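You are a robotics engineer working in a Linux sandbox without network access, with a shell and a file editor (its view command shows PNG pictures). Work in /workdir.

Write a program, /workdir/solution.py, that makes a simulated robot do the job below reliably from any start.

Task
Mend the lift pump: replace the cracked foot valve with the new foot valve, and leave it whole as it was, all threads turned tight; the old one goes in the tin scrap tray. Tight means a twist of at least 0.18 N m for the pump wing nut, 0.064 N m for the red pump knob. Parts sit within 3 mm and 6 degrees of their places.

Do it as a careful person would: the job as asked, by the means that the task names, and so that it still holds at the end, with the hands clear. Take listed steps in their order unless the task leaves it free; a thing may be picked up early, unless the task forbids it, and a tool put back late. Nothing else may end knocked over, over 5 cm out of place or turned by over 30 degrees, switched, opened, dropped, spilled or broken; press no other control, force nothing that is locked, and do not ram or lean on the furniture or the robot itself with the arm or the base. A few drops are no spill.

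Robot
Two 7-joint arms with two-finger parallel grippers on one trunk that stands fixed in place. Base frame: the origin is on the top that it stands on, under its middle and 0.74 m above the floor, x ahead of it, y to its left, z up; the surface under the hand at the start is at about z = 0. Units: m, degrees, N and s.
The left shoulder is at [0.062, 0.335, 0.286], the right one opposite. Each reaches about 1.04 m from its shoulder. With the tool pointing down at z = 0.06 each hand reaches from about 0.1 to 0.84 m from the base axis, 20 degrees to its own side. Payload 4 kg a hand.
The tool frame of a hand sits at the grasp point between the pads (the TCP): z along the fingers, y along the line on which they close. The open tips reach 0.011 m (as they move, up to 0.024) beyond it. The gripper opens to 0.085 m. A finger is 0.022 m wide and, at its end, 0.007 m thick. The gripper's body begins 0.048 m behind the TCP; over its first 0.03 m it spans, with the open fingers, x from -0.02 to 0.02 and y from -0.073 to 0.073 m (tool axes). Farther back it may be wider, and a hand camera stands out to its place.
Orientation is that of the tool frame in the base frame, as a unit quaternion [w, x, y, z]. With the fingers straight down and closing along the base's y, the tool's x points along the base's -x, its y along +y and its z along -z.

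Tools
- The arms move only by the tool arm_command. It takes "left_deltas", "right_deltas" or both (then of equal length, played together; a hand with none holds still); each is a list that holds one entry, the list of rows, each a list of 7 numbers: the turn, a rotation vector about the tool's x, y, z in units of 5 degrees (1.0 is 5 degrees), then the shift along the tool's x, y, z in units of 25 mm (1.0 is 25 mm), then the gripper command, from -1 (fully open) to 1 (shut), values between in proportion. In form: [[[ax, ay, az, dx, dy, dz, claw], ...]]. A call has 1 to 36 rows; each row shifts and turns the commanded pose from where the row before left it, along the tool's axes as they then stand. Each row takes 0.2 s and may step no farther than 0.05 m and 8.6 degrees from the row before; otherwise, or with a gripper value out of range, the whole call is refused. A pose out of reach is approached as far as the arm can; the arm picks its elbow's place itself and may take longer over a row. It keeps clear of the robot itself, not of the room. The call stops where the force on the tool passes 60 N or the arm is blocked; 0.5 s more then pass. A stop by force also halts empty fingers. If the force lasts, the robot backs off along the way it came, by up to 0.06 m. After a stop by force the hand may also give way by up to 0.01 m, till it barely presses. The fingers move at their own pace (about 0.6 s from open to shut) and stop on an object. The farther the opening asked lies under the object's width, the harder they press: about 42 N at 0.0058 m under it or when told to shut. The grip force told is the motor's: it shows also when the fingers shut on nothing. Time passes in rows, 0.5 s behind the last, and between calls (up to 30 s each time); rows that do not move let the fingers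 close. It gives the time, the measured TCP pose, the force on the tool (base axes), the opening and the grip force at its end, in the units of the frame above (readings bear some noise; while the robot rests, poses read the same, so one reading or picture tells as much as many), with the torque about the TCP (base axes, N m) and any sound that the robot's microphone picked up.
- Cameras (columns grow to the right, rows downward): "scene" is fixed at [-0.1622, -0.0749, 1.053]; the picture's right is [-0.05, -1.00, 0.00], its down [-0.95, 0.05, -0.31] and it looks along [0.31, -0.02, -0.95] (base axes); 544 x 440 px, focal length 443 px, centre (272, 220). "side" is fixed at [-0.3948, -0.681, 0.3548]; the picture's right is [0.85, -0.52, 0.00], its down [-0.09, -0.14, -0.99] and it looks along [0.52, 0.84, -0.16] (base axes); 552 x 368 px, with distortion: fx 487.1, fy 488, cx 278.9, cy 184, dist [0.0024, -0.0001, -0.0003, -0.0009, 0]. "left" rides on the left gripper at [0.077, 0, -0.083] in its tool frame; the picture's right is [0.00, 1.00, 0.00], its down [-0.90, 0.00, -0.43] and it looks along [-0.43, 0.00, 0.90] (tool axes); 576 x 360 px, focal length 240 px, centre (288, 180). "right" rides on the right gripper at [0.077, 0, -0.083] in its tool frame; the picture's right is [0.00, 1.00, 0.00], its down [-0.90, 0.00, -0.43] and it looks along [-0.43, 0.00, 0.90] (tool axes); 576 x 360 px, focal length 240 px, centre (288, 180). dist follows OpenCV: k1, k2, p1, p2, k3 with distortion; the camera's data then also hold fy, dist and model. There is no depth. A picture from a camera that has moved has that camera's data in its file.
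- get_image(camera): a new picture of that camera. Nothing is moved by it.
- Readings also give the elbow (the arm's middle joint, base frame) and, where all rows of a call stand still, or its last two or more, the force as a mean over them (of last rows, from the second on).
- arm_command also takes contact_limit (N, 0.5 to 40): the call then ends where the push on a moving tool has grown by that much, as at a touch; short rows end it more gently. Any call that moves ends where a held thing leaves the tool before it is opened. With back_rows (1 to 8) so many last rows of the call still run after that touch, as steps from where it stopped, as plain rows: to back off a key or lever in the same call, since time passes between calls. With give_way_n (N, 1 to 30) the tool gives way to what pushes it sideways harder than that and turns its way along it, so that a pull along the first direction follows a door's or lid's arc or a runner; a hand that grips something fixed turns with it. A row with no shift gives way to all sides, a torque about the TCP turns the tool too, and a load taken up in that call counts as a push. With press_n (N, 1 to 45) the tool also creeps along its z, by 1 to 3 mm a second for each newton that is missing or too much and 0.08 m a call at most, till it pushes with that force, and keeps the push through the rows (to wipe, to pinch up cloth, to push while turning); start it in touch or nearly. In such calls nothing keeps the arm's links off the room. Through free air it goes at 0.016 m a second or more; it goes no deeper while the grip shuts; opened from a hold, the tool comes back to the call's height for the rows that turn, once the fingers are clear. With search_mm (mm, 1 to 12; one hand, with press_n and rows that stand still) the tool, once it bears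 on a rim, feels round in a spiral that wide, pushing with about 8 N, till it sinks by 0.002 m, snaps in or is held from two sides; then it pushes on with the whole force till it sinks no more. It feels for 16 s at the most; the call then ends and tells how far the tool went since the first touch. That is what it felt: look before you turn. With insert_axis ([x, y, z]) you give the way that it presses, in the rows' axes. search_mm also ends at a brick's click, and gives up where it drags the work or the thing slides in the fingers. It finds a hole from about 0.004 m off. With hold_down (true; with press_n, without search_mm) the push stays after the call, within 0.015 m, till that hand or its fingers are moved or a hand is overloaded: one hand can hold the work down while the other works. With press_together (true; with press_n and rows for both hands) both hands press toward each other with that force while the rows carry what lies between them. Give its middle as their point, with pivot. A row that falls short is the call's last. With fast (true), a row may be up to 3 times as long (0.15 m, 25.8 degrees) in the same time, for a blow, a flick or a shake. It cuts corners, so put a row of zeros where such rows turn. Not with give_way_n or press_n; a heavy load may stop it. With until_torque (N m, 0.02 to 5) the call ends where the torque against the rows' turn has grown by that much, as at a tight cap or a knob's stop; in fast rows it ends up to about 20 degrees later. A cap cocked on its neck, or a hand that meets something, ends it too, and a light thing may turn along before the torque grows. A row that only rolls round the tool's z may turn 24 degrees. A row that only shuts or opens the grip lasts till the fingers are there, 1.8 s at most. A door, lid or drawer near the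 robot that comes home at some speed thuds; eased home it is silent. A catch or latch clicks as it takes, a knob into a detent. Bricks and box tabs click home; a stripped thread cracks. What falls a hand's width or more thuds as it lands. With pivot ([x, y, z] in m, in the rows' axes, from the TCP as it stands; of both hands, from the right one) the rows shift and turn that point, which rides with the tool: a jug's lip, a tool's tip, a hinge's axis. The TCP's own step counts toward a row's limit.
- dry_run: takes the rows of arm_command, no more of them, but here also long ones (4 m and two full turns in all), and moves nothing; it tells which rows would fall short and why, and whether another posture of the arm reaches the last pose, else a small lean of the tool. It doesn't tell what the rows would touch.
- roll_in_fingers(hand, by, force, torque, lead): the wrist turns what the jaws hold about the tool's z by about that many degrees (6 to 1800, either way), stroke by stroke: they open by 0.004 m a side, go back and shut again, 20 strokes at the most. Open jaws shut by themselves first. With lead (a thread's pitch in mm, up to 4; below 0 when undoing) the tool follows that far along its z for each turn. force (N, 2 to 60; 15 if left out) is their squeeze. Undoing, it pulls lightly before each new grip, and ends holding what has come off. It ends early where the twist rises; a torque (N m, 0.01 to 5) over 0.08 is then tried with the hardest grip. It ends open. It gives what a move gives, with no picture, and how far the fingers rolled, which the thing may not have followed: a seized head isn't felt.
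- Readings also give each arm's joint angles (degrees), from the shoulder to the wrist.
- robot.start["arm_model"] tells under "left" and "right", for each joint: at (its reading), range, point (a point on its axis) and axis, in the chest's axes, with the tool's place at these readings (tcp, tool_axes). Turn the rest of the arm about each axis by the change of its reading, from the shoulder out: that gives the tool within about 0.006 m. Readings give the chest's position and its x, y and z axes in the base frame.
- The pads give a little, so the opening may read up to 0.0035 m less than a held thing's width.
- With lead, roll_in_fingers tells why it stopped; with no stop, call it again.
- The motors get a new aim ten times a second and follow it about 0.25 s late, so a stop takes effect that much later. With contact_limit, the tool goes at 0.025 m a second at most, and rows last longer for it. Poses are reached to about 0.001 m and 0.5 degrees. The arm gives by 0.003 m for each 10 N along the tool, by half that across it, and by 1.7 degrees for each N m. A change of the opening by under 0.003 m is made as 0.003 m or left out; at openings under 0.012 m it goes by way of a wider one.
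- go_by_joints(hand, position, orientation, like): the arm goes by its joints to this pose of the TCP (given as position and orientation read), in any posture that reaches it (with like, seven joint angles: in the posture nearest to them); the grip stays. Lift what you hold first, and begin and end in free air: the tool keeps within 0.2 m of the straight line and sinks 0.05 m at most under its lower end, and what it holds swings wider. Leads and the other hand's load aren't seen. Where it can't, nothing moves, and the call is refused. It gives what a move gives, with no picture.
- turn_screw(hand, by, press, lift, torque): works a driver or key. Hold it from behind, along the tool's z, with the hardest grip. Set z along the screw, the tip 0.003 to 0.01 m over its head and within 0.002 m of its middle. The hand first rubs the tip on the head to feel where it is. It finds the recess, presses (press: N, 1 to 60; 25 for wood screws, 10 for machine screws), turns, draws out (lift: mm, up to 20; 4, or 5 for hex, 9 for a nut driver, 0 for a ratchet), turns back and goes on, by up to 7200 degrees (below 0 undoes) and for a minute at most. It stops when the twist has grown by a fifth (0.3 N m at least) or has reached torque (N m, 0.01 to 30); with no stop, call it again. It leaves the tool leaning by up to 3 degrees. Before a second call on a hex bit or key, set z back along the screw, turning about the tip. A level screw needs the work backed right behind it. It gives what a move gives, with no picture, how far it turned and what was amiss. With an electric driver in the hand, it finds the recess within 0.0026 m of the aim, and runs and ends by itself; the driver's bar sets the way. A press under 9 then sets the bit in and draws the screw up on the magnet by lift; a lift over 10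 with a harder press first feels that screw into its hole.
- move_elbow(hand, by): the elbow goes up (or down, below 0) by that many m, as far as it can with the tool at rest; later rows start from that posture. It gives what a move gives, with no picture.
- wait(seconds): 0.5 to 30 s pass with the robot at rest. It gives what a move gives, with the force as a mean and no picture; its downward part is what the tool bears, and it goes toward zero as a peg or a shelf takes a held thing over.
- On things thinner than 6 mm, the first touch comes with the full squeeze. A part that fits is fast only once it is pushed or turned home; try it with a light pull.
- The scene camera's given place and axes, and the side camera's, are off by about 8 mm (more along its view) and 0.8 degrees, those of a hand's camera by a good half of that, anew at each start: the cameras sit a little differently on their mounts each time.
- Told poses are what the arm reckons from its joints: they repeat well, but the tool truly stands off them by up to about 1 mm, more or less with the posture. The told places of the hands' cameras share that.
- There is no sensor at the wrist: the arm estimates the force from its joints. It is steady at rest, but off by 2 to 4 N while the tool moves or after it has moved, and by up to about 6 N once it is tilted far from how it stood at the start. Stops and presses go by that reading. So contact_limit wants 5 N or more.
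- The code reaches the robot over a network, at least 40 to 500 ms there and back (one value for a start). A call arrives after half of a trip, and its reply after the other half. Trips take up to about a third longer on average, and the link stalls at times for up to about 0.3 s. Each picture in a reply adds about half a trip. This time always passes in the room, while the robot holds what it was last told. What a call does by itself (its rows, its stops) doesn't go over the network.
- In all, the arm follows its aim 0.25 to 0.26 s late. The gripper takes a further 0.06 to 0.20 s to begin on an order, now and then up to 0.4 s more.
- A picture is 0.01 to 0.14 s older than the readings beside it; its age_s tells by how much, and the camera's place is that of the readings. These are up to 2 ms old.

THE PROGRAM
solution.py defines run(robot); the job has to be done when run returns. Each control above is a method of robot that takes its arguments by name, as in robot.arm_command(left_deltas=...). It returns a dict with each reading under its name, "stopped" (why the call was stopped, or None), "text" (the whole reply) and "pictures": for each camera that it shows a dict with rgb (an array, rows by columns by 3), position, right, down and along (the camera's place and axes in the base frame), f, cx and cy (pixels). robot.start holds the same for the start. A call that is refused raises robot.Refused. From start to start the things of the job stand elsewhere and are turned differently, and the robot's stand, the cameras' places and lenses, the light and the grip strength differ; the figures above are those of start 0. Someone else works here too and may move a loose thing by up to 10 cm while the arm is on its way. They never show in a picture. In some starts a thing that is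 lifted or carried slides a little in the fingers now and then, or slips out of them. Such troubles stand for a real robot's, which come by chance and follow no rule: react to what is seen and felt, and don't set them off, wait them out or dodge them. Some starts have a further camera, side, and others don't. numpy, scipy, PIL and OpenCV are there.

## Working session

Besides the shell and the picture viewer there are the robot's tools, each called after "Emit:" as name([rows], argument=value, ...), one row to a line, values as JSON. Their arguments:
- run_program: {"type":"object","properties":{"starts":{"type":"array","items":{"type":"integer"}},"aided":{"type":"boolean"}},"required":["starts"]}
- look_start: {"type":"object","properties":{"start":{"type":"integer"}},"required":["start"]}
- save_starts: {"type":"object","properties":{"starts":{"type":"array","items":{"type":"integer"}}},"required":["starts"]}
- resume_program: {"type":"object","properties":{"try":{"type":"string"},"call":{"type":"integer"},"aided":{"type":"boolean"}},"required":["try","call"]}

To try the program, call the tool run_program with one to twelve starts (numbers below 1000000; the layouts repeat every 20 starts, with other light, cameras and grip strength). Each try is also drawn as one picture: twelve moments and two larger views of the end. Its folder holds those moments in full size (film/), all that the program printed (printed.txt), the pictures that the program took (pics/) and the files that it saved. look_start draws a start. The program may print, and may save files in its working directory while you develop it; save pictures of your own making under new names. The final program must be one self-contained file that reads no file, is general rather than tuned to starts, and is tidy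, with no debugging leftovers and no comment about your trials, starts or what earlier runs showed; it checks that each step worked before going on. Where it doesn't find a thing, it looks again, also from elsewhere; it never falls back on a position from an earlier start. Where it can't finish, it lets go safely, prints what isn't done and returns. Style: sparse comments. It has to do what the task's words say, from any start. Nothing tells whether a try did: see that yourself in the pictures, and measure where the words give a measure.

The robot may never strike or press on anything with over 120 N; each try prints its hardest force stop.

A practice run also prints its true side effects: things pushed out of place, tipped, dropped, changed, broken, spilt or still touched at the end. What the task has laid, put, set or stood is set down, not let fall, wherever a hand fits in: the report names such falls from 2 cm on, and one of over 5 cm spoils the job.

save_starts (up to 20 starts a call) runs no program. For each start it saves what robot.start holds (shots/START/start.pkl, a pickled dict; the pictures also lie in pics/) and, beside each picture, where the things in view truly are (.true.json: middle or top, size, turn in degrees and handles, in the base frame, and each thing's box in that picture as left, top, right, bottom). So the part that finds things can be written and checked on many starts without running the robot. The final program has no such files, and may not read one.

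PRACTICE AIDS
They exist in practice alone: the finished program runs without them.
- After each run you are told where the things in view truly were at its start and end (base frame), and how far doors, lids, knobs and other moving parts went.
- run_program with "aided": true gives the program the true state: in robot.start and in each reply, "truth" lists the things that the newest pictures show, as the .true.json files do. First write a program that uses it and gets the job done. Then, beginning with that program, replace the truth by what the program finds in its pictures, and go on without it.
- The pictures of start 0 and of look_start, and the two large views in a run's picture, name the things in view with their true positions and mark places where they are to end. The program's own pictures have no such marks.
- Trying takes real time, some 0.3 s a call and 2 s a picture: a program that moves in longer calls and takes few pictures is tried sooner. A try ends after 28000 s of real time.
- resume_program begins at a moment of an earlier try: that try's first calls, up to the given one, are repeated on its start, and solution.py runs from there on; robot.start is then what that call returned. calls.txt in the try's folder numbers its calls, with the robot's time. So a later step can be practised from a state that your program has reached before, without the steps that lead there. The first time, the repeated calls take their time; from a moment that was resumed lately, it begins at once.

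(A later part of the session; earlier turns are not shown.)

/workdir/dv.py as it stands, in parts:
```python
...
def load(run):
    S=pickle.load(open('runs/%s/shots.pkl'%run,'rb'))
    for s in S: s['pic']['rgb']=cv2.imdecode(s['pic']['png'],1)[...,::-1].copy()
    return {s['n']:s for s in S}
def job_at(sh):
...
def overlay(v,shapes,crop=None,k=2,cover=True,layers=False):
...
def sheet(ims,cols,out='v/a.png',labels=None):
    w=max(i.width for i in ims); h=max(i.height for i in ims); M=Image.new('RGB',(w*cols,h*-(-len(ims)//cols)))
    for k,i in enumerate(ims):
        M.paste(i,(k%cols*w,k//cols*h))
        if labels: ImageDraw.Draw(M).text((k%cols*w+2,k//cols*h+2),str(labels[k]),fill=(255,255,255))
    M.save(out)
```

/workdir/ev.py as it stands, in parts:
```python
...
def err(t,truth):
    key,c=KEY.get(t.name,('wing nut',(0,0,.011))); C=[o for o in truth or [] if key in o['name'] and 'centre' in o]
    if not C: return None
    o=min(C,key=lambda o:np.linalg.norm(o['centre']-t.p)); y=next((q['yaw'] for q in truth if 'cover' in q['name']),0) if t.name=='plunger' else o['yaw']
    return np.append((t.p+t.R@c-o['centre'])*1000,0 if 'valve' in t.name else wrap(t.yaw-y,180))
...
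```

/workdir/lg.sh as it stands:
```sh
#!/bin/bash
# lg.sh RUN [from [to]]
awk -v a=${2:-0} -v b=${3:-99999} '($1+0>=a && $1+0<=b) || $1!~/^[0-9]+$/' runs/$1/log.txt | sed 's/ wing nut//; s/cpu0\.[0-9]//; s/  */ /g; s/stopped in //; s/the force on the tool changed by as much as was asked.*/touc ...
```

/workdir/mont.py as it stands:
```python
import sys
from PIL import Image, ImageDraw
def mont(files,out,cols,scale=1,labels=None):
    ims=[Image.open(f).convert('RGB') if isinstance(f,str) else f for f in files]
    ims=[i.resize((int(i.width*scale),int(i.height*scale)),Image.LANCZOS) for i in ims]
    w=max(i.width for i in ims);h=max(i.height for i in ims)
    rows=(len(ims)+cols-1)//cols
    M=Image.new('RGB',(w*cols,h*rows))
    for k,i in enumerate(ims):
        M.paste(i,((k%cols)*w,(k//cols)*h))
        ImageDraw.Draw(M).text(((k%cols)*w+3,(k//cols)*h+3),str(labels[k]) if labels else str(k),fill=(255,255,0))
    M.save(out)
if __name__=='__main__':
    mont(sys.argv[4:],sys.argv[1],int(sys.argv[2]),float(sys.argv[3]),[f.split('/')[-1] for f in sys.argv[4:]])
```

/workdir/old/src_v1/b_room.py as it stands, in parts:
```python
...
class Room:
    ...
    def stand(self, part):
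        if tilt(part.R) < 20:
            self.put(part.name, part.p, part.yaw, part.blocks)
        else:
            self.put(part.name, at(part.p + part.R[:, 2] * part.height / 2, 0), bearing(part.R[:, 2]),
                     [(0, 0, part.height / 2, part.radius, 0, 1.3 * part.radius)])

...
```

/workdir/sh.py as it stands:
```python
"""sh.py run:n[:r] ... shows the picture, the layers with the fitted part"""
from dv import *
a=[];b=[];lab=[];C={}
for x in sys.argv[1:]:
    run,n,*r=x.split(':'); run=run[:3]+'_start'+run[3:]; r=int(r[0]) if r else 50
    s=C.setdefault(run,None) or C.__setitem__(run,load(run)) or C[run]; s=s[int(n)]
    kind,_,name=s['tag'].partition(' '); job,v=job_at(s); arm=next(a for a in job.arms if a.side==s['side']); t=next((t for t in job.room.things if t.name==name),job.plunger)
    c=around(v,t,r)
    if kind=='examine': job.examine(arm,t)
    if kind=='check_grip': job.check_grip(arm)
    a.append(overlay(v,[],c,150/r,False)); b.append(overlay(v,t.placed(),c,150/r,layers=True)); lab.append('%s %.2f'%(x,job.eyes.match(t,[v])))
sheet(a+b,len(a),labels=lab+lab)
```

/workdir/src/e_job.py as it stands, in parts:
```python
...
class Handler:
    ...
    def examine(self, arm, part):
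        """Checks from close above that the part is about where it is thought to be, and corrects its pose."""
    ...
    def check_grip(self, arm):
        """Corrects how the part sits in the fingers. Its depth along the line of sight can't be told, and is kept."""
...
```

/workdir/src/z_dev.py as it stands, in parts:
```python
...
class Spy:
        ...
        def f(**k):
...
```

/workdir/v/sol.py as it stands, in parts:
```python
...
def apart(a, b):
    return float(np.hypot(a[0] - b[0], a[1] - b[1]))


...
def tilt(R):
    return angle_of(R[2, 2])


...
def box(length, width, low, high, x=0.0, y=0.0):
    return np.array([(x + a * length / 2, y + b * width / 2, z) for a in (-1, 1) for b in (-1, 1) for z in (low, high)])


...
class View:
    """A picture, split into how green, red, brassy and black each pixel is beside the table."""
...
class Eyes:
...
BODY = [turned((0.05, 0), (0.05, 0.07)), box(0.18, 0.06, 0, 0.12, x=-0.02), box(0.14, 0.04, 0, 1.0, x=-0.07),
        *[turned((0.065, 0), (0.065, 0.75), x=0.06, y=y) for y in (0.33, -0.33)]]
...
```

View /workdir/v/a.png

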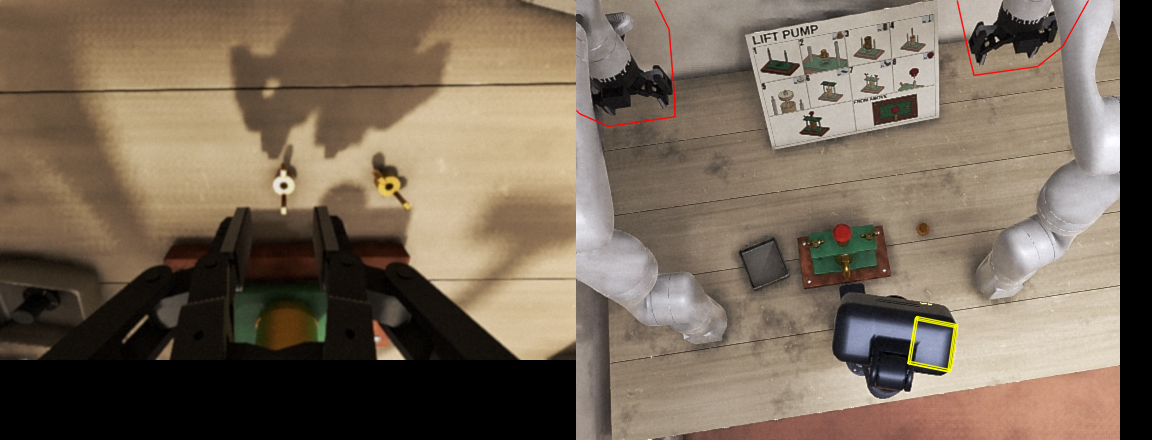

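```bash
cd /workdir; W=150 ./lg.sh 031_start17 | awk '/step 6/{f=1} f' | head -48; echo ......; W=150 ./lg.sh 031_start13 | awk '/step 7/{f=1} /step 8/{f=0} f' | head -50
```

```text
109 196s == step 6 seat new valve
112 203s match 0.37 of 1 new valve
112 203s examine 0.0 new valve [ 348.1 -346.8 0. ] y-38 t0 ERR [ 4.1 -2.8 0. ] dy-87.3 (true y49 t0) | r g44.8 F[0 2 0] 
115 207s match 0.86 of 6 new valve
115 207s match 0.00 of 1 new valve
125 221s match 0.82 of 6 new valve
125 221s match 0.82 of 6 new valve
125 221s match 0.82 of 3 new valve
125 221s match 0.85 of 1 new valve
125 221s study 1.0 new valve [ 344.6 -344.1 -0. ] y-77 t0 ERR [ 0.6 -0.1 -0. ] dy54.5 (true y49 t0) | r g84.8 F[-1 1 0] cpu1.1
125 221s hunt new valve [ 344.6 -344.1 -0. ] y-77 t0 ERR [ 0.6 -0.1 -0. ] dy54.5 (true y49 t0) | r g84.8 F[-1 1 0] cpu1.2
128 224s match 0.89 of 1 new valve
128 224s examine 1.0 new valve [ 344.4 -345. -0. ] y-77 t0 ERR [ 0.4 -1. -0. ] dy54.5 (true y49 t0) | r g44.8 F[ 0 -1 0] 
131 229s grip new valve [ 344.4 -345. -0. ] y-77 t0 ERR [ 0.4 -1. -0. ] dy54.5 (true y49 t0) | r g18.0 F[-1 0 0] 
135 235s match 0.73 of 1 new valve
135 235s check_grip new valve [211.7 105.2 55.5] y60 t0 ERR [ 1.8 1.2 -0.5] dy54.7 (true y-175 t0) | r g18.0 F[-1 0 -1] 
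137 238s stop: row 1 (right): touch
137 238s lower -0.0007 new valve [212. 104.4 29.3] y60 t0 ERR [ 2. 0.3 -26.7] dy54.7 (true y-175 t0) | r g18.0 F[0 0 0] 
137 238s insert 1.0 new valve [212. 104.4 29.3] y60 t0 ERR [ 2. 0.3 -26.7] dy54.7 (true y-175 t0) | r g18.0 F[0 0 0] 
139 240s release new valve [212. 104.4 30. ] y60 t0 ERR [ 2. 0.4 -26. ] dy54.7 (true y-175 t0) | r g45.2 F[0 2 0] 
140 240s match 0.23 of 1 new valve
140 240s examine 0.0 new valve [212. 104.4 30. ] y60 t0 ERR [ 2. 0.4 -0. ] dy54.7 (true y-175 t0) | r g45.2 F[0 2 0] 
143 245s recover | r g57.2 F[ 0 -1 -2] 
146 248s match 0.97 of 7 new valve
146 248s match 0.94 of 1 new valve
155 260s match 0.71 of 7 new valve
155 260s match 0.71 of 7 new valve
155 260s match 0.72 of 3 new valve
155 260s match 0.72 of 1 new valve
155 260s study 1.0 new valve [211.6 104.5 37. ] y85 t174 ERR [ 2.5 -0.2 -15. ] dy80.0 (true y-175 t0) | r g85.2 F[-2 0 0] cpu1.7
155 260s hunt new valve [211.6 104.5 37. ] y85 t174 ERR [ 2.5 -0.2 -15. ] dy80.0 (true y-175 t0) | r g85.2 F[-2 0 0] cpu2.0
158 269s match 0.72 of 1 new valve
158 269s examine 1.0 new valve [210.5 105.3 37. ] y96 t174 ERR [ 1.5 0.9 -15. ] dy-89.4 (true y-175 t0) | r g45.2 F[0 0 0] 
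161 277s match 0.64 of 1 new valve
161 277s examine 0.0 new valve [210.5 105.3 37. ] y96 t174 ERR [ 1.5 0.9 -15. ] dy-89.4 (true y-175 t0) | r g45.2 F[-6 -4 13] 
164 281s match 0.96 of 7 new valve
164 281s match 0.94 of 1 new valve
173 292s match 0.72 of 7 new valve
173 292s match 0.72 of 7 new valve
173 292s match 0.72 of 3 new valve
173 292s match 0.72 of 1 new valve
173 292s study 1.0 new valve [211.7 104.2 37. ] y-58 t180 ERR [ 1.7 0.2 -15. ] dy-62.8 (true y-175 t0) | r g85.2 F[ 0 0 -1] cpu1.7
173 292s hunt new valve [211.7 104.2 37. ] y-58 t180 ERR [ 1.7 0.2 -15. ] dy-62.8 (true y-175 t0) | r g85.2 F[ 0 0 -1] cpu2.0
176 298s match 0.41 of 1 new valve
176 298s examine 1.0 new valve [212. 105.2 37. ] y-52 t180 ERR [ 2. 1.2 -15. ] dy-57.1 (true y-175 t0) | r g45.2 F[-1 0 0] 
179 304s grip new valve [212. 105.2 37. ] y-52 t180 ERR [ 2. 1.2 -15. ] dy-57.1 (true y-175 t0) | r g40.0 F[-2 1 1] 
180 305s stop: row 4 (right): the force on the tool passed its limit at 60 N (the readings are from after the stop)
181 306s stop: row 4 (right): the force on the tool passed its limit at 60 N (the readings are from after the stop)
......
156 300s == step 7 seat barrel
159 306s match 0.91 of 1 barrel
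159 306s examine 1.0 barrel [ 374.3 -367. 0. ] y-172 t0 ERR [-0.5 -0.7 0. ] dy0.2 (true y-172 t0) | r g75.7 F[1 0 0] 
162 312s grip barrel [ 374.3 -367. 0. ] y-172 t0 ERR [-0.5 -0.7 0. ] dy0.2 (true y-172 t0) | r g49.9 F[ 0 -1 1] 
166 318s match 0.91 of 1 barrel
166 318s check_grip barrel [208.6 56.4 72.6] y-88 t1 ERR [-0.5 0.2 -0.2] dy1.7 (true y-90 t0) | r g49.9 F[ 0 -1 -3] 
168 322s stop: row 1 (right): touch
168 322s lower 0.0067 barrel [209. 53.8 36.7] y-89 t0 ERR [ -0.3 -1.3 -36.2] dy0.7 (true y-90 t0) | r g49.9 F[-1 0 -5] 
169 339s insert 1.0 barrel [211.5 51.7 28.7] y-90 t0 ERR [ 1.7 -3.4 -44.4] dy0.2 (true y-90 t0) | r g49.7 F[0 2 2] 
171 343s release barrel [211.5 51.7 30. ] y-90 t0 ERR [ 2. -3.4 -43. ] dy0.2 (true y-90 t0) | r g75.2 F[ 0 0 -1] 
172 343s match 0.85 of 1 barrel
172 343s examine 1.0 barrel [209.3 53.2 30. ] y-85 t0 ERR [-1.1 -0.4 0. ] dy0.8 (true y-86 t0) | r g75.2 F[ 0 0 -1] 
175 348s recover | r g85.1 F[ 0 0 -1] 
178 350s match 0.86 of 1 barrel
178 350s examine 1.0 barrel [209.5 53.3 30. ] y-85 t0 ERR [-1. -0.2 0. ] dy0.7 (true y-86 t0) | r g75.2 F[ 0 -1 -1] 
181 356s grip barrel [209.5 53.3 30. ] y-85 t0 ERR [-1. -0.2 0. ] dy0.7 (true y-86 t0) | r g49.9 F[0 0 0] 
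185 359s match 0.88 of 1 barrel
185 359s check_grip barrel [208.8 55.5 73.5] y-89 t1 ERR [-0.4 0.6 -0.4] dy1.0 (true y-90 t1) | r g49.9 F[ 1 0 -4] 
187 363s stop: row 1 (right): touch
187 363s lower 0.0064 barrel [209.8 54.4 36.4] y-90 t0 ERR [ 0.4 0.2 -37.6] dy0.5 (true y-90 t1) | r g49.9 F[-1 -2 -5] 
188 381s insert 1.0 barrel [210.6 52.5 29.2] y-90 t0 ERR [ 1. -1.8 -44.9] dy0.3 (true y-90 t1) | r g49.7 F[-2 2 2] 
190 384s release barrel [210.6 52.5 30. ] y-90 t0 ERR [ 1.1 -1.6 -44. ] dy0.3 (true y-90 t1) | r g75.2 F[ 0 -1 0] 
191 384s match 0.85 of 1 barrel
191 384s examine 1.0 barrel [209.5 53.2 30. ] y-86 t0 ERR [-0.9 -1.3 0. ] dy1.2 (true y-87 t0) | r g75.2 F[ 0 -1 0] 
194 389s recover | r g85.1 F[ 0 -1 0] 
197 391s match 0.86 of 1 barrel
197 391s examine 1.0 barrel [209.4 53.4 30. ] y-86 t0 ERR [-1.1 -0.9 0. ] dy0.9 (true y-87 t0) | r g75.2 F[ 0 -1 0] 
200 397s grip barrel [209.4 53.4 30. ] y-86 t0 ERR [-1.1 -0.9 0. ] dy0.9 (true y-87 t0) | r g49.9 F[0 0 0] 
204 400s match 0.90 of 1 barrel
204 400s check_grip barrel [209.3 54.3 73.2] y-89 t0 ERR [-0.2 -0. -0.8] dy1.4 (true y-90 t0) | r g49.9 F[ 0 -1 -5] 
206 404s stop: row 1 (right): touch
206 404s lower -0.0001 barrel [209.2 55.2 29.9] y-89 t0 ERR [ -0.3 0.8 -44.1] dy0.9 (true y-90 t0) | r g49.9 F[-1 -2 -3] 
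206 404s insert 1.0 barrel [209.2 55.2 29.9] y-89 t0 ERR [ -0.3 0.8 -44.1] dy0.9 (true y-90 t0) | r g49.9 F[-1 -2 -3] 
208 407s release barrel [209.2 55.2 30. ] y-89 t0 ERR [ -0.3 0.9 -44. ] dy0.9 (true y-90 t0) | r g75.7 F[ 0 -1 0] 
209 407s match 0.85 of 1 barrel
209 407s examine 1.0 barrel [209.4 54.4 30. ] y-89 t0 ERR [-1.1 -0.9 0. ] dy0.9 (true y-90 t0) | r g75.7 F[ 0 -1 0] 
```

```bash
cd /workdir; python3 sh.py 03117:112:60 03117:135:60 03117:140:60 03117:155:60; cp v/a.png v/b.png; python3 - <<'E'
from dv import *
S=load('031_start14'); ims=[]
for n in (151,154,160): ims.append(Image.fromarray(S[n]['pic']['rgb']).crop((138,30,438,330)))
S=load('031_start17')
for n in (149,): ims.append(Image.fromarray(S[n]['pic']['rgb']).crop((138,30,438,330)))
b=Image.open('v/b.png'); M=Image.new('RGB',(1200,900)); M.paste(b,(0,0))
for k,i in enumerate(ims): M.paste(i,(300*k,600))
M.save('v/a.png')
E
```

```text
(no output)
```

View /workdir/v/a.png

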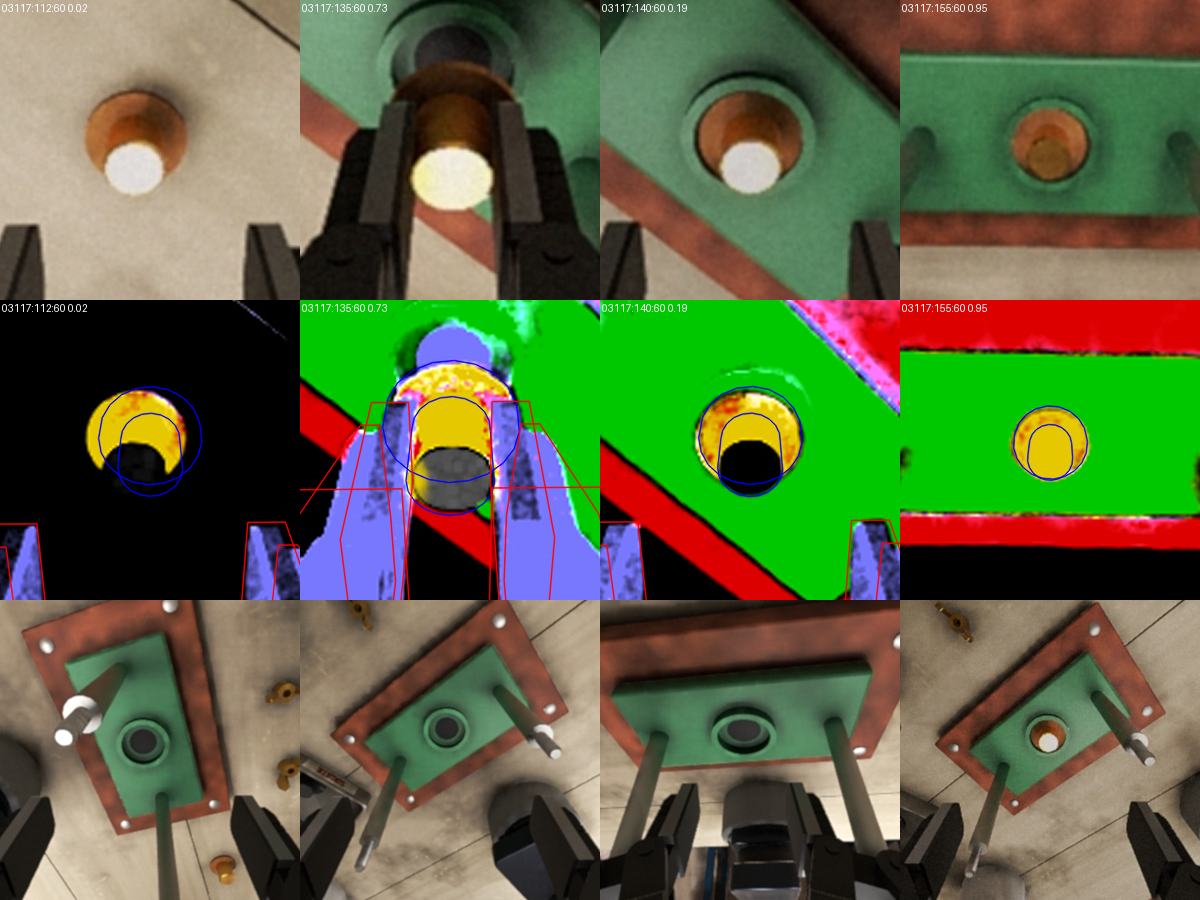

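```bash
cd /workdir; for r in runs/03[01]_*; do awk -v r=${r#runs/} '/ lower ->/{l=$0; split($0,a," "); t0=a[2]+0; z=a[5]; s=""} /stop:.*(sank|held|drag|slid|snap|spiral|felt)/{s=$0} / insert ->/{split($0,b," "); if (b[2]+0>t0) {sub(/.*stop: stopped in row [0-9]+ \([a-z]+ hand\): /,"",s); match(l,/\[[^]]*\]/); p=substr(l,RSTART,RLENGTH); match($0,/\[[^]]*\]/); print r, b[1], b[6], z, b[5], (b[2]-t0)"s", p, substr($0,RSTART,RLENGTH), substr(s,1,70)}}' $r/log.txt; done | sed 's/  */ /g'; grep -c " insert ->" runs/03[01]_*/log.txt | tr '\n' ' ' | sed 's/runs.//g; s/.log.txt//g'
```

```text
030_start23 183 first 0.0013 1.0 18s [399.2 90.6 149.3] [399.2 90.2 147. ] 
030_start23 219 second 0.0022 1.0 8s [510.4 91.2 150.2] [511.7 90.9 147.5] it sank and bears again, or is held from two sides; the commanded pose
030_start6 213 barrel 0.0062 1.0 4s [210.9 54.9 36.2] [210.4 52.8 29.2] it sank and bears again, or is held from two sides; the commanded pose
031_start11 168 plunger 0.0335 1.0 25s [211.3 4.9 118.5] [211.6 5.7 50.3] 
031_start12 178 first 0.0014 1.0 7s [210.4 -51. 149.4] [210.3 -51.3 147.1] it sank and bears again, or is held from two sides; the commanded pose
031_start12 214 second 0.0019 1.0 6s [210.6 61.3 149.9] [210. 61.9 147.9] it sank and bears again, or is held from two sides; the commanded pose
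031_start13 169 barrel 0.0067 1.0 17s [209. 53.8 36.7] [211.5 51.7 28.7] 
031_start13 188 barrel 0.0064 1.0 18s [209.8 54.4 36.4] [210.6 52.5 29.2] 
031_start13 306 second 0.0012 1.0 8s [208.6 109.8 149.2] [209.4 111.2 146.8] it sank and bears again, or is held from two sides; the commanded pose
031_start18 137 barrel 0.0067 1.0 4s [210.9 54.3 36.7] [209.9 56.6 29.5] it sank and bears again, or is held from two sides; the commanded pose
031_start18 179 first 0.0016 1.0 7s [211.1 -1.1 149.6] [209.8 -0.9 146.8] it sank and bears again, or is held from two sides; the commanded pose
031_start25 169 barrel 0.0062 1.0 3s [210.9 5. 36.2] [210.3 5.5 29.7] it sank and bears again, or is held from two sides; the commanded pose
031_start25 211 first 0.0017 1.0 9s [211.3 -50.7 149.7] [209.8 -49.7 147.2] it sank and bears again, or is held from two sides; the commanded pose
031_start27 138 barrel 0.0064 1.0 3s [454. 89.1 36.4] [456.8 90.2 29.4] it sank and bears again, or is held from two sides; the commanded pose
031_start27 216 second 0.002 1.0 9s [510.7 89.1 150. ] [512. 90.2 147.2] it sank and bears again, or is held from two sides; the commanded pose
030_start1:0 030_start10:7 030_start2:5 030_start23:5 030_start4:5 030_start6:7 031_start11:5 031_start12:5 031_start13:7 031_start14:0 031_start16:5 031_start17:1 031_start18:6 031_start19:5 031_start25:5 031_start27:5 031_start28:6 031_start9:3 
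```

```bash
cd /workdir; for r in 13 16; do W=150 ./lg.sh 031_start$r | grep -B5 -A9 "fingers missed" | grep -v "match" | head -16; echo ....; done; for r in 18 28; do W=150 ./lg.sh 031_start$r | awk '/step 10/{f=1} f' | grep -v match | sed -n '7,17p'; echo ....; done
```

```text
234 447s stop: row 1 (right): touch
235 448s press_cover 1.0 second [329.7 -20.9 0. ] y-135 t0 ERR [-0.3 -0.9 0. ] dy0.5 (true y-136 t0) | r g20.0 F[ 0 -1 0] 
235 448s == step 9 fasten first
238 451s examine 1.0 first [329.1 53.6 0. ] y-136 t0 ERR [-0.9 -0.4 0. ] dy0.2 (true y-136 t0) | r g34.0 F[-2 0 0] 
241 457s grip RAISED Retry the fingers missed the first
241 457s start_thread RAISED Retry the fingers missed the first
241 457s fasten RAISED Retry the fingers missed the first
244 461s recover | r g12.0 F[ 1 -1 -1] 
257 481s study 1.0 first [342.1 133.8 0. ] y-144 t0 ERR [-0.9 -0.2 0. ] dy0.4 (true y-144 t0) | r g85.1 F[0 0 0] cpu1.5
257 481s hunt first [342.1 133.8 0. ] y-144 t0 ERR [-0.9 -0.2 0. ] dy0.4 (true y-144 t0) | r g85.1 F[0 0 0] cpu1.8
....
199 368s stop: row 1 (right): touch
200 369s press_cover 1.0 second [380.8 14.5 0. ] y-136 t0 ERR [-0.2 -0.5 0. ] dy-0.4 (true y-136 t0) | r g20.0 F[0 1 1] 
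200 369s == step 9 fasten first
203 372s examine 1.0 first [379.6 104.8 0. ] y-59 t0 ERR [-0.4 -0.2 0. ] dy-0.4 (true y-59 t0) | r g34.0 F[0 1 0] 
206 378s grip RAISED Retry the fingers missed the first
206 378s start_thread RAISED Retry the fingers missed the first
206 378s fasten RAISED Retry the fingers missed the first
209 382s recover | r g12.0 F[-1 0 0] 
221 398s study 1.0 first [379. 52.7 0. ] y-54 t0 ERR [-0. -0.3 0. ] dy-0.2 (true y-54 t0) | r g85.3 F[0 0 0] cpu1.2
221 398s hunt first [379. 52.7 0. ] y-54 t0 ERR [-0. -0.3 0. ] dy-0.2 (true y-54 t0) | r g85.3 F[0 0 0] cpu1.4
....
213 388s insert 1.0 second [210.1 110.9 147.9] y-69 t0 ERR [ 0. -0.1 -24.1] dy-0.1 (true y-69 t0) | r g14.7 F[0 0 1] 
216 392s pull 0.0 second [209.8 111.2 147.6] y-139 t0 ERR [ -0.2 0.2 -24.4] dy-70.0 (true y-69 t0) | r g14.7 F[1 0 0] 
218 394s release second [209.8 111.2 148. ] y-139 t0 ERR [ -0.2 0.2 -24. ] dy-70.0 (true y-69 t0) | r g33.9 F[0 0 0] 
219 394s examine 1.0 second [209.5 110.3 148. ] y-142 t0 ERR [-0.5 -0.7 0. ] dy1.0 (true y-143 t0) | r g33.9 F[0 0 0] 
219 394s start_thread second [209.5 110.3 148. ] y-142 t0 ERR [-0.5 -0.7 0. ] dy1.0 (true y-143 t0) | r g33.9 F[0 0 0] 
221 399s finger second [209.5 110.3 148. ] y-142 t0 ERR [-0.5 -0.7 0. ] dy1.0 (true y-143 t0) | r g0.0 F[ 0 -1 0] 
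238 450s examine 1.0 second [209.2 109.8 142. ] y-108 t0 ERR [-0.8 -1.2 0. ] dy-0.6 (true y-107 t0) | r g33.9 F[-1 -1 -1] 
240 453s finger second [209.2 109.8 142. ] y-108 t0 ERR [-0.8 -1.2 0. ] dy-0.6 (true y-107 t0) | r g0.0 F[0 0 1] 
246 478s examine 1.0 second [209.4 110.2 147.9] y-124 t0 ERR [-0.6 -0.8 -0.1] dy-0.1 (true y-124 t0) | r g33.9 F[0 0 2] 
249 484s grip second [209.5 110.4 147.9] y-124 t0 ERR [-0.5 -0.6 -0.1] dy-0.1 (true y-124 t0) | r g14.7 F[-2 0 1] 
251 487s pull 1.0 second [210. 110.5 152.1] y-47 t0 ERR [-0. -0.6 4.1] dy76.8 (true y-124 t0) | r g14.7 F[ 0 0 -1] 
....
228 450s insert 1.0 second [260. 211.2 147.1] y-70 t0 ERR [ 1. 0.3 -23.9] dy-1.0 (true y-69 t0) | r g15.0 F[0 1 2] 
231 455s pull 0.0 second [260.3 211.3 147.4] y-140 t0 ERR [ 1.3 0.4 -23.6] dy-71.3 (true y-69 t0) | r g15.0 F[3 4 0] 
233 458s release second [260.3 211.3 148. ] y-140 t0 ERR [ 1.3 0.3 -23. ] dy-71.3 (true y-69 t0) | r g34.0 F[ 1 2 -2] 
234 458s examine 1.0 second [259.6 210.5 148. ] y-139 t0 ERR [-0.4 -0.5 0. ] dy-0.1 (true y-139 t0) | r g34.0 F[ 1 2 -2] 
234 458s start_thread second [259.6 210.5 148. ] y-139 t0 ERR [-0.4 -0.5 0. ] dy-0.1 (true y-139 t0) | r g34.0 F[ 1 2 -2] 
236 463s finger second [259.6 210.5 148. ] y-139 t0 ERR [-0.4 -0.5 0. ] dy-0.1 (true y-139 t0) | r g0.0 F[ 2 -2 3] 
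255 520s examine 1.0 second [259.5 210.6 142. ] y-13 t0 ERR [-0.5 -0.4 0. ] dy0.8 (true y-14 t0) | r g34.0 F[0 0 1] 
257 525s finger second [259.5 210.6 142. ] y-13 t0 ERR [-0.5 -0.4 0. ] dy0.8 (true y-14 t0) | r g0.0 F[ 1 -1 1] 
263 550s examine 1.0 second [259.6 210.8 147.7] y-121 t0 ERR [-0.4 -0.2 -0.3] dy-1.3 (true y-120 t0) | r g34.0 F[ 0 -1 1] 
266 557s grip second [259.7 210.7 147.7] y-121 t0 ERR [-0.3 -0.3 -0.3] dy-1.3 (true y-120 t0) | r g15.0 F[1 0 0] 
268 561s pull 1.0 second [259.1 211.5 153. ] y-48 t0 ERR [-0.9 0.5 5. ] dy72.2 (true y-120 t0) | r g15.0 F[0 0 0] 
....
```

```bash
cd /workdir; export OMP_NUM_THREADS=1 OPENBLAS_NUM_THREADS=1; cat > ev2.py <<'E'
"""examine/check_grip from the true pose + offset on saved shots; ev2.py variant"""
import sys, glob, os
from ev import *
RUNS=[os.path.basename(r) for r in sorted(glob.glob('runs/03[0-9]_*'))+glob.glob('runs/026_*') if os.path.exists(r+'/shots.pkl')]
def cases():
    if os.path.exists('v/cases.pkl') and pickle.load(open('v/cases.pkl','rb'))[0]==RUNS: return pickle.load(open('v/cases.pkl','rb'))[1]
    C=[]
    for run in RUNS:
        for n,s in load(run).items():
            kind,_,name=s['tag'].partition(' ')
            if kind not in('examine','check_grip') or s['side']=='scene' or not s['truth']: continue
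            S=pickle.loads(s['state']); d=next(t for t in S['things'] if t['name']==name); held=any(a['load'] for a in S['arms'])
            if held!=(kind=='check_grip') or s['gap']<.005: continue
            t=types.SimpleNamespace(**d); e=err(t,s['truth'])
            if e is None or np.hypot(*e[:2])>6 or tilt(t.R)>8: continue
            if run=='031_start9' and n>240: continue
            s=dict(s,pic={k:v for k,v in s['pic'].items() if k!='rgb'}); C.append((run[:3]+run[9:]+':%d'%n,s))
    pickle.dump((RUNS,C),open('v/cases.pkl','wb')); return C
G=collections.defaultdict(list); last=[0]; _b=Eyes.best
def best(s,*a): r=_b(s,*a); last[0]=r[0]; return r
Eyes.best=best
for key,s in cases():
    kind,_,name=s['tag'].partition(' ')
    if len(sys.argv)>1 and not any(w in name for w in sys.argv[1:]): continue
    s['pic']['rgb']=cv2.imdecode(s['pic']['png'],1)[...,::-1].copy()
    job,v=job_at(s); arm=next(a for a in job.arms if a.side==s['side']); t=next(t for t in job.room.things if t.name==name)
    job.examine(arm,t) if kind=='examine' else job.check_grip(arm)
    G[kind,name.split()[-1] if 'nut' in name else name,'pump' if apart(t.p,job.stand.p)<.07 else 'table'].append((last[0],err(t,s['truth']),key)); del s['pic']['rgb']
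for k,L in sorted(G.items()):
    L.sort(key=lambda x:x[0]); sc=[x[0] for x in L]; E=np.array([x[1] for x in L]); d=np.hypot(E[:,0],E[:,1])
    print('%-30s n%3d med %.2f xy %.2f/%.1f(%s) yaw %.1f/%.1f'%(' '.join(k),len(L),np.median(sc),np.sqrt((d**2).mean()),d.max(),L[d.argmax()][2],np.sqrt((E[:,3]**2).mean()),abs(E[:,3]).max()),' '.join('%.2f(%s)'%(x[0],x[2]) for x in L[:3]))
E
time python3 ev2.py
```

```text
Traceback (most recent call last):
  File "/workdir/ev2.py", line 22, in <module>
    for key,s in cases():
                 ~~~~~^^
  File "/workdir/ev2.py", line 14, in cases
    t=types.SimpleNamespace(**d); e=err(t,s['truth'])
                                    ~~~^^^^^^^^^^^^^^
  File "/workdir/ev.py", line 9, in err
    return np.append((t.p+t.R@c-o['centre'])*1000,0 if 'valve' in t.name else wrap(t.yaw-y,180))
                                                                                   ^^^^^
AttributeError: 'types.SimpleNamespace' object has no attribute 'yaw'

real	0m0.800s
user	0m0.581s
sys	0m0.073s
```

```bash
cd /workdir; export OMP_NUM_THREADS=1 OPENBLAS_NUM_THREADS=1; sed -i 's/t=types.SimpleNamespace(\*\*d);/t=types.SimpleNamespace(**d,yaw=0);/' ev2.py; time python3 ev2.py
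```

```text
check_grip barrel pump         n 18 med 0.90 xy 1.05/2.5(0260:134) yaw 1.8/2.5 0.86(03128:149) 0.86(0304:228) 0.86(0302:167)
check_grip barrel table        n 19 med 0.90 xy 1.00/1.8(03111:91) yaw 1.8/3.4 0.87(03116:93) 0.88(03125:90) 0.88(03023:88)
check_grip cracked valve table n 17 med 0.77 xy 1.41/2.6(0260:103) yaw 0.0/0.0 0.73(03023:103) 0.74(03112:105) 0.75(03117:105)
check_grip new valve pump      n 17 med 0.89 xy 1.23/2.2(0302:152) yaw 0.0/0.0 0.61(0304:213) 0.65(03125:151) 0.65(03023:132)
check_grip new valve table     n 10 med 0.84 xy 1.22/2.2(0304:166) yaw 0.0/0.0 0.59(0304:166) 0.78(0304:194) 0.79(03023:117)
check_grip nut pump            n 36 med 0.87 xy 1.09/1.9(03125:208) yaw 1.7/4.2 0.74(0306:373) 0.74(03127:177) 0.78(03112:175)
check_grip nut table           n 45 med 0.89 xy 1.05/2.7(0263:61) yaw 3.4/19.2 0.50(03010:187) 0.66(0263:61) 0.74(0319:36)
check_grip plunger pump        n 16 med 0.84 xy 0.91/1.2(03010:152) yaw 0.5/0.9 0.80(03125:182) 0.81(03127:151) 0.81(03116:184)
check_grip plunger table       n 20 med 0.91 xy 0.98/1.8(03023:73) yaw 0.4/1.0 0.78(0304:75) 0.79(03125:75) 0.84(03127:76)
examine barrel pump            n 40 med 0.82 xy 1.04/2.6(0260:140) yaw 0.8/1.7 0.62(03118:83) 0.65(03010:86) 0.68(03112:83)
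examine barrel table           n 35 med 0.93 xy 1.07/2.3(0260:127) yaw 0.8/1.7 0.82(03116:98) 0.85(03118:95) 0.85(03113:95)
examine cracked valve pump     n 19 med 0.76 xy 1.29/2.5(03117:98) yaw 0.0/0.0 0.33(03125:98) 0.39(0263:99) 0.46(03118:98)
examine cracked valve table    n  5 med 0.65 xy 3.40/6.2(03114:217) yaw 0.0/0.0 0.60(03114:142) 0.63(03114:217) 0.65(03114:176)
examine new valve pump         n 17 med 0.90 xy 1.11/2.1(0260:124) yaw 0.0/0.0 0.23(03117:140) 0.59(03023:137) 0.77(03119:124)
examine new valve table        n 37 med 0.87 xy 1.33/4.9(03117:112) yaw 0.0/0.0 0.37(03117:112) 0.59(03023:122) 0.63(03118:112)
examine nut pump               n 80 med 0.85 xy 1.08/2.4(0260:25) yaw 0.6/1.9 0.66(03127:185) 0.73(03125:252) 0.73(0260:49)
examine nut table              n 88 med 0.91 xy 1.08/2.6(0263:66) yaw 0.6/2.1 -1.53(0319:41) -1.42(0319:210) -1.42(0319:240)
examine plunger pump           n 37 med 0.89 xy 1.07/2.3(03111:174) yaw 0.5/1.5 0.80(0263:69) 0.81(03125:190) 0.81(0319:184)
examine plunger table          n 37 med 0.94 xy 1.06/2.3(03023:155) yaw 0.5/1.1 0.74(0304:236) 0.75(0304:80) 0.80(03117:80)
real	1m9.993s
user	1m8.396s
sys	0m1.098s
```

```bash
cd /workdir; python3 sh.py 03125:98:50 0263:99:50 03118:98:50 03023:137:50 03118:112:50; cp v/a.png v/b.png; python3 sh.py 03118:83:110 03010:86:110 03127:185:50 0304:213:60 03010:187:60; python3 - <<'E'
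from PIL import Image
M=Image.new('RGB',(1500,1200)); M.paste(Image.open('v/b.png'),(0,0)); M.paste(Image.open('v/a.png'),(0,600)); M.resize((1250,1000)).save('v/a.png')
E
```

```text
(no output)
```

View /workdir/v/a.png

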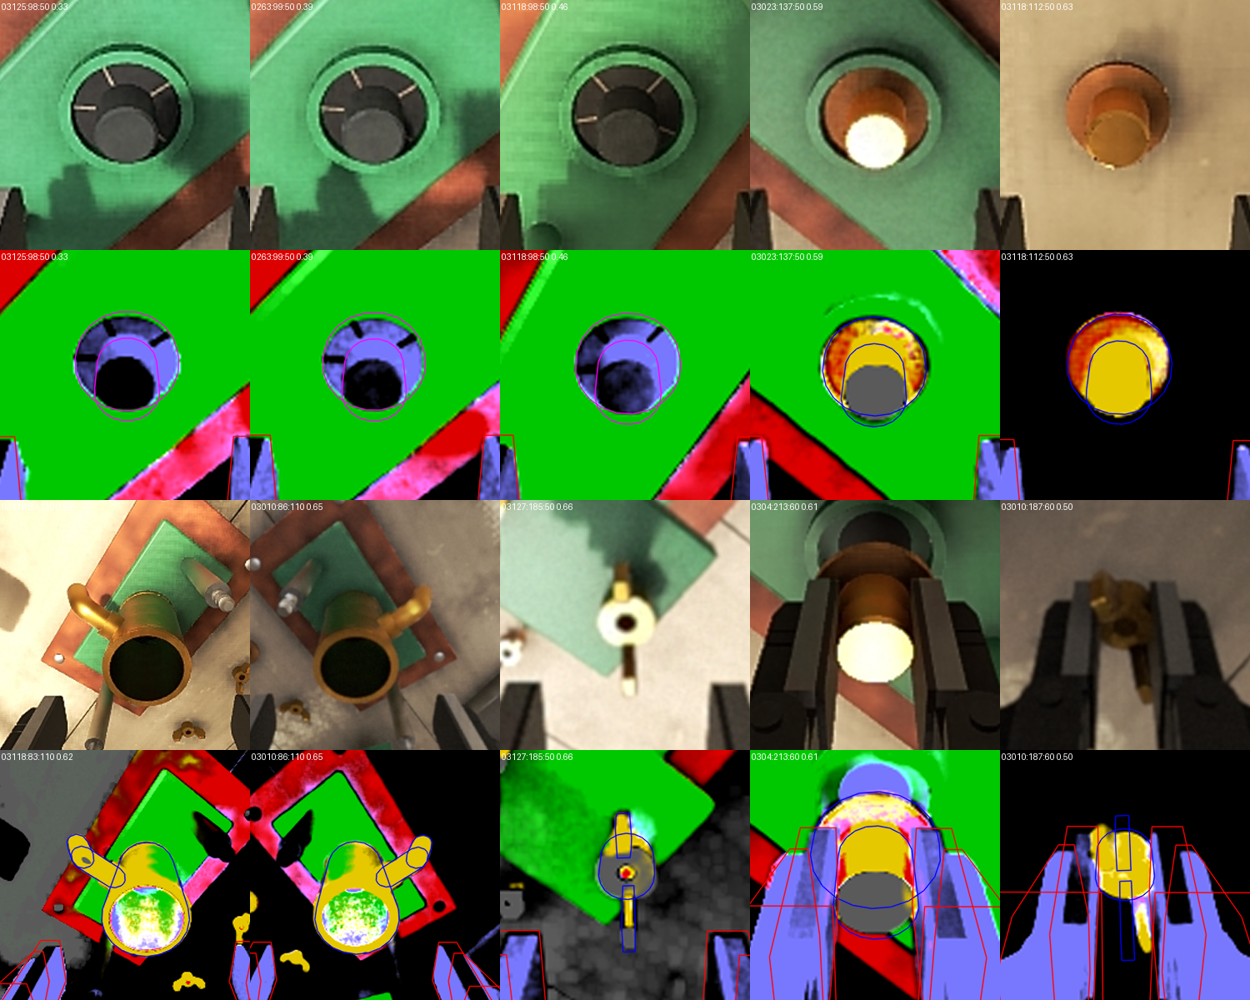

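```bash
cd /workdir; cat > t10.py <<'E'
from dv import *
ims=[]
HEAD=[box(0.1,0.14,0.5,0.58,x=-0.08)]
for k in (0,3,14):
    st=pickle.load(open('shots/%d/start.pkl'%k,'rb'))
    for cam in ('scene','side'):
        if cam in st['pictures']:
            v=View(st['pictures'][cam],np.zeros(6),[]); v.rgb=st['pictures'][cam]['rgb']; print(k,cam,v.told[0],v.focal)
            ims.append(overlay(v,[(q,0) for q in BODY[:3]]+[(q,1) for q in HEAD],None,1))
sheet(ims,2)
E
python3 t10.py
```

```text
0 scene [-0.1622 -0.0749  1.053 ] [442.6 442.6]
0 side [-0.3948 -0.681   0.3548] [487.1 488. ]
3 scene [0.7491 0.2766 1.0422] [522.6 522.6]
3 side [-0.3472  0.1952  0.5198] [444.3 445. ]
14 scene [-0.1836  0.0314  1.3702] [604.4 604.4]
14 side [ 0.5694 -0.7055  0.4909] [391.4 392.1]
```

View /workdir/v/a.png

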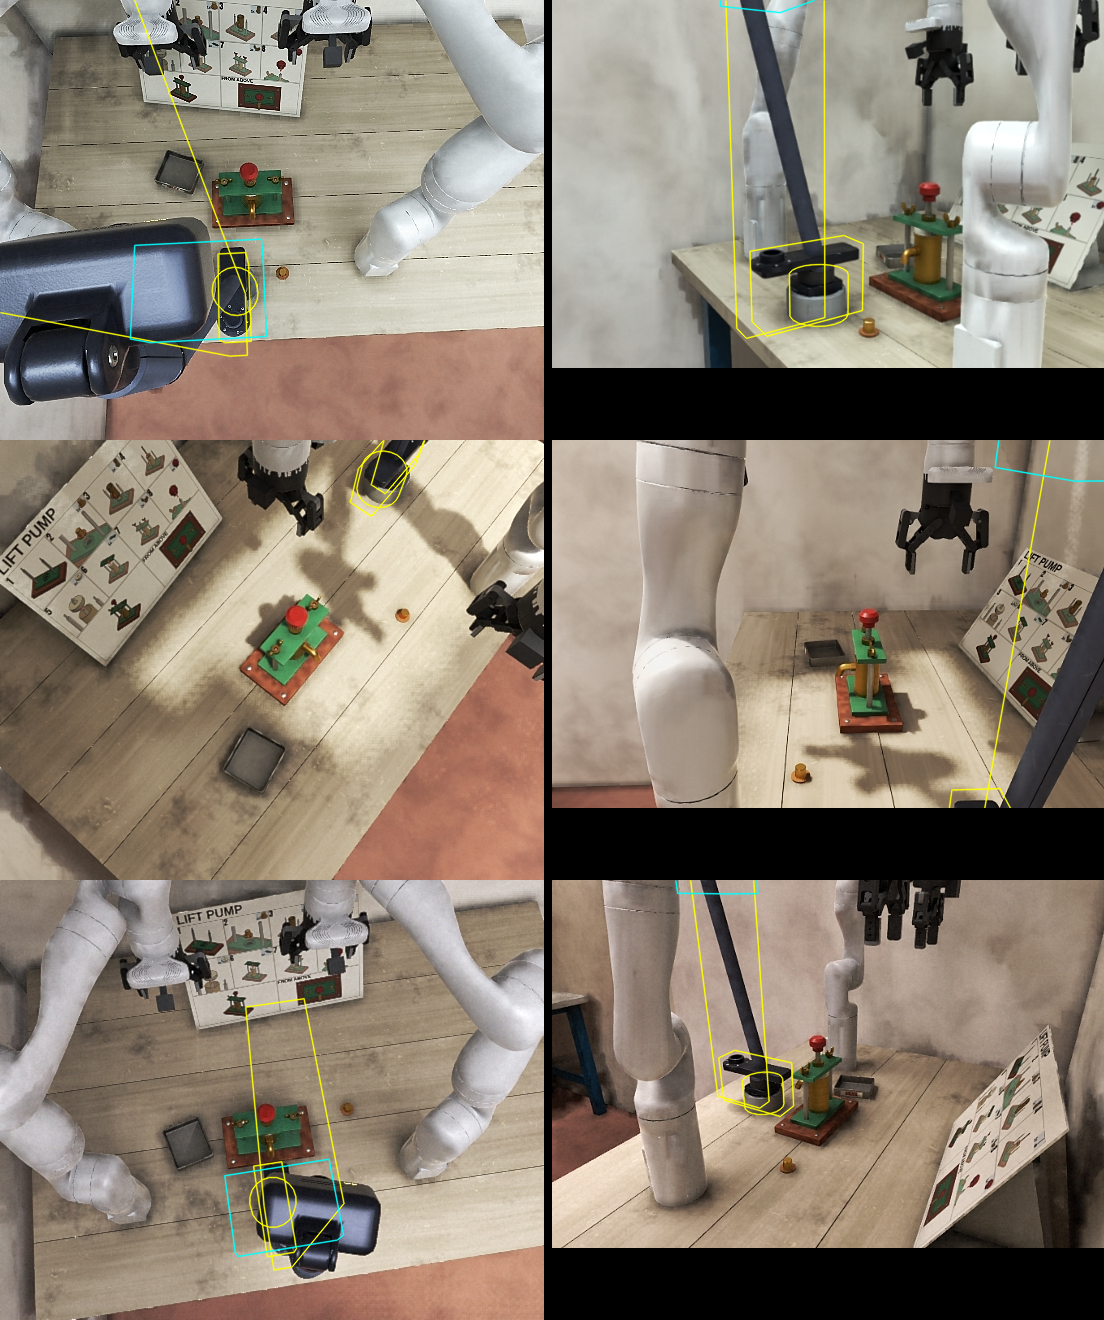

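```bash
cd /workdir; cat > t10.py <<'E'
from dv import *
ims=[]
HEAD=[box(0.075,0.11,0.86,0.94,x=-0.135)]
for k in range(20):
    st=pickle.load(open('shots/%d/start.pkl'%k,'rb'))
    v=View(st['pictures']['scene'],np.zeros(6),[]); v.rgb=st['pictures']['scene']['rgb']
    if v.told[0][0]<0.1: print(k,v.told[0],end=';'); ims.append(overlay(v,[(q,0) for q in BODY[:2]]+[(q,1) for q in HEAD],None,1).resize((272,220)))
sheet(ims,4)
E
python3 t10.py
```

```text
0 [-0.1622 -0.0749  1.053 ];1 [0.078  0.0232 1.0323];2 [-0.0177 -0.0133  1.0668];4 [-0.0197  0.0786  1.0714];5 [-0.0127  0.1186  1.0375];6 [-0.0044  0.0177  1.0955];8 [-0.1012  0.0738  1.065 ];9 [-0.1038  0.1433  1.3478];11 [-0.1597 -0.0366  1.358 ];12 [0.0542 0.0133 1.0259];13 [-0.0069 -0.0555  1.0562];14 [-0.1836  0.0314  1.3702];15 [-0.0725 -0.0177  1.0804];16 [0.0344 0.0345 1.0692];17 [-0.      0.1092  1.1154];18 [-0.0703  0.1484  0.9763];
```

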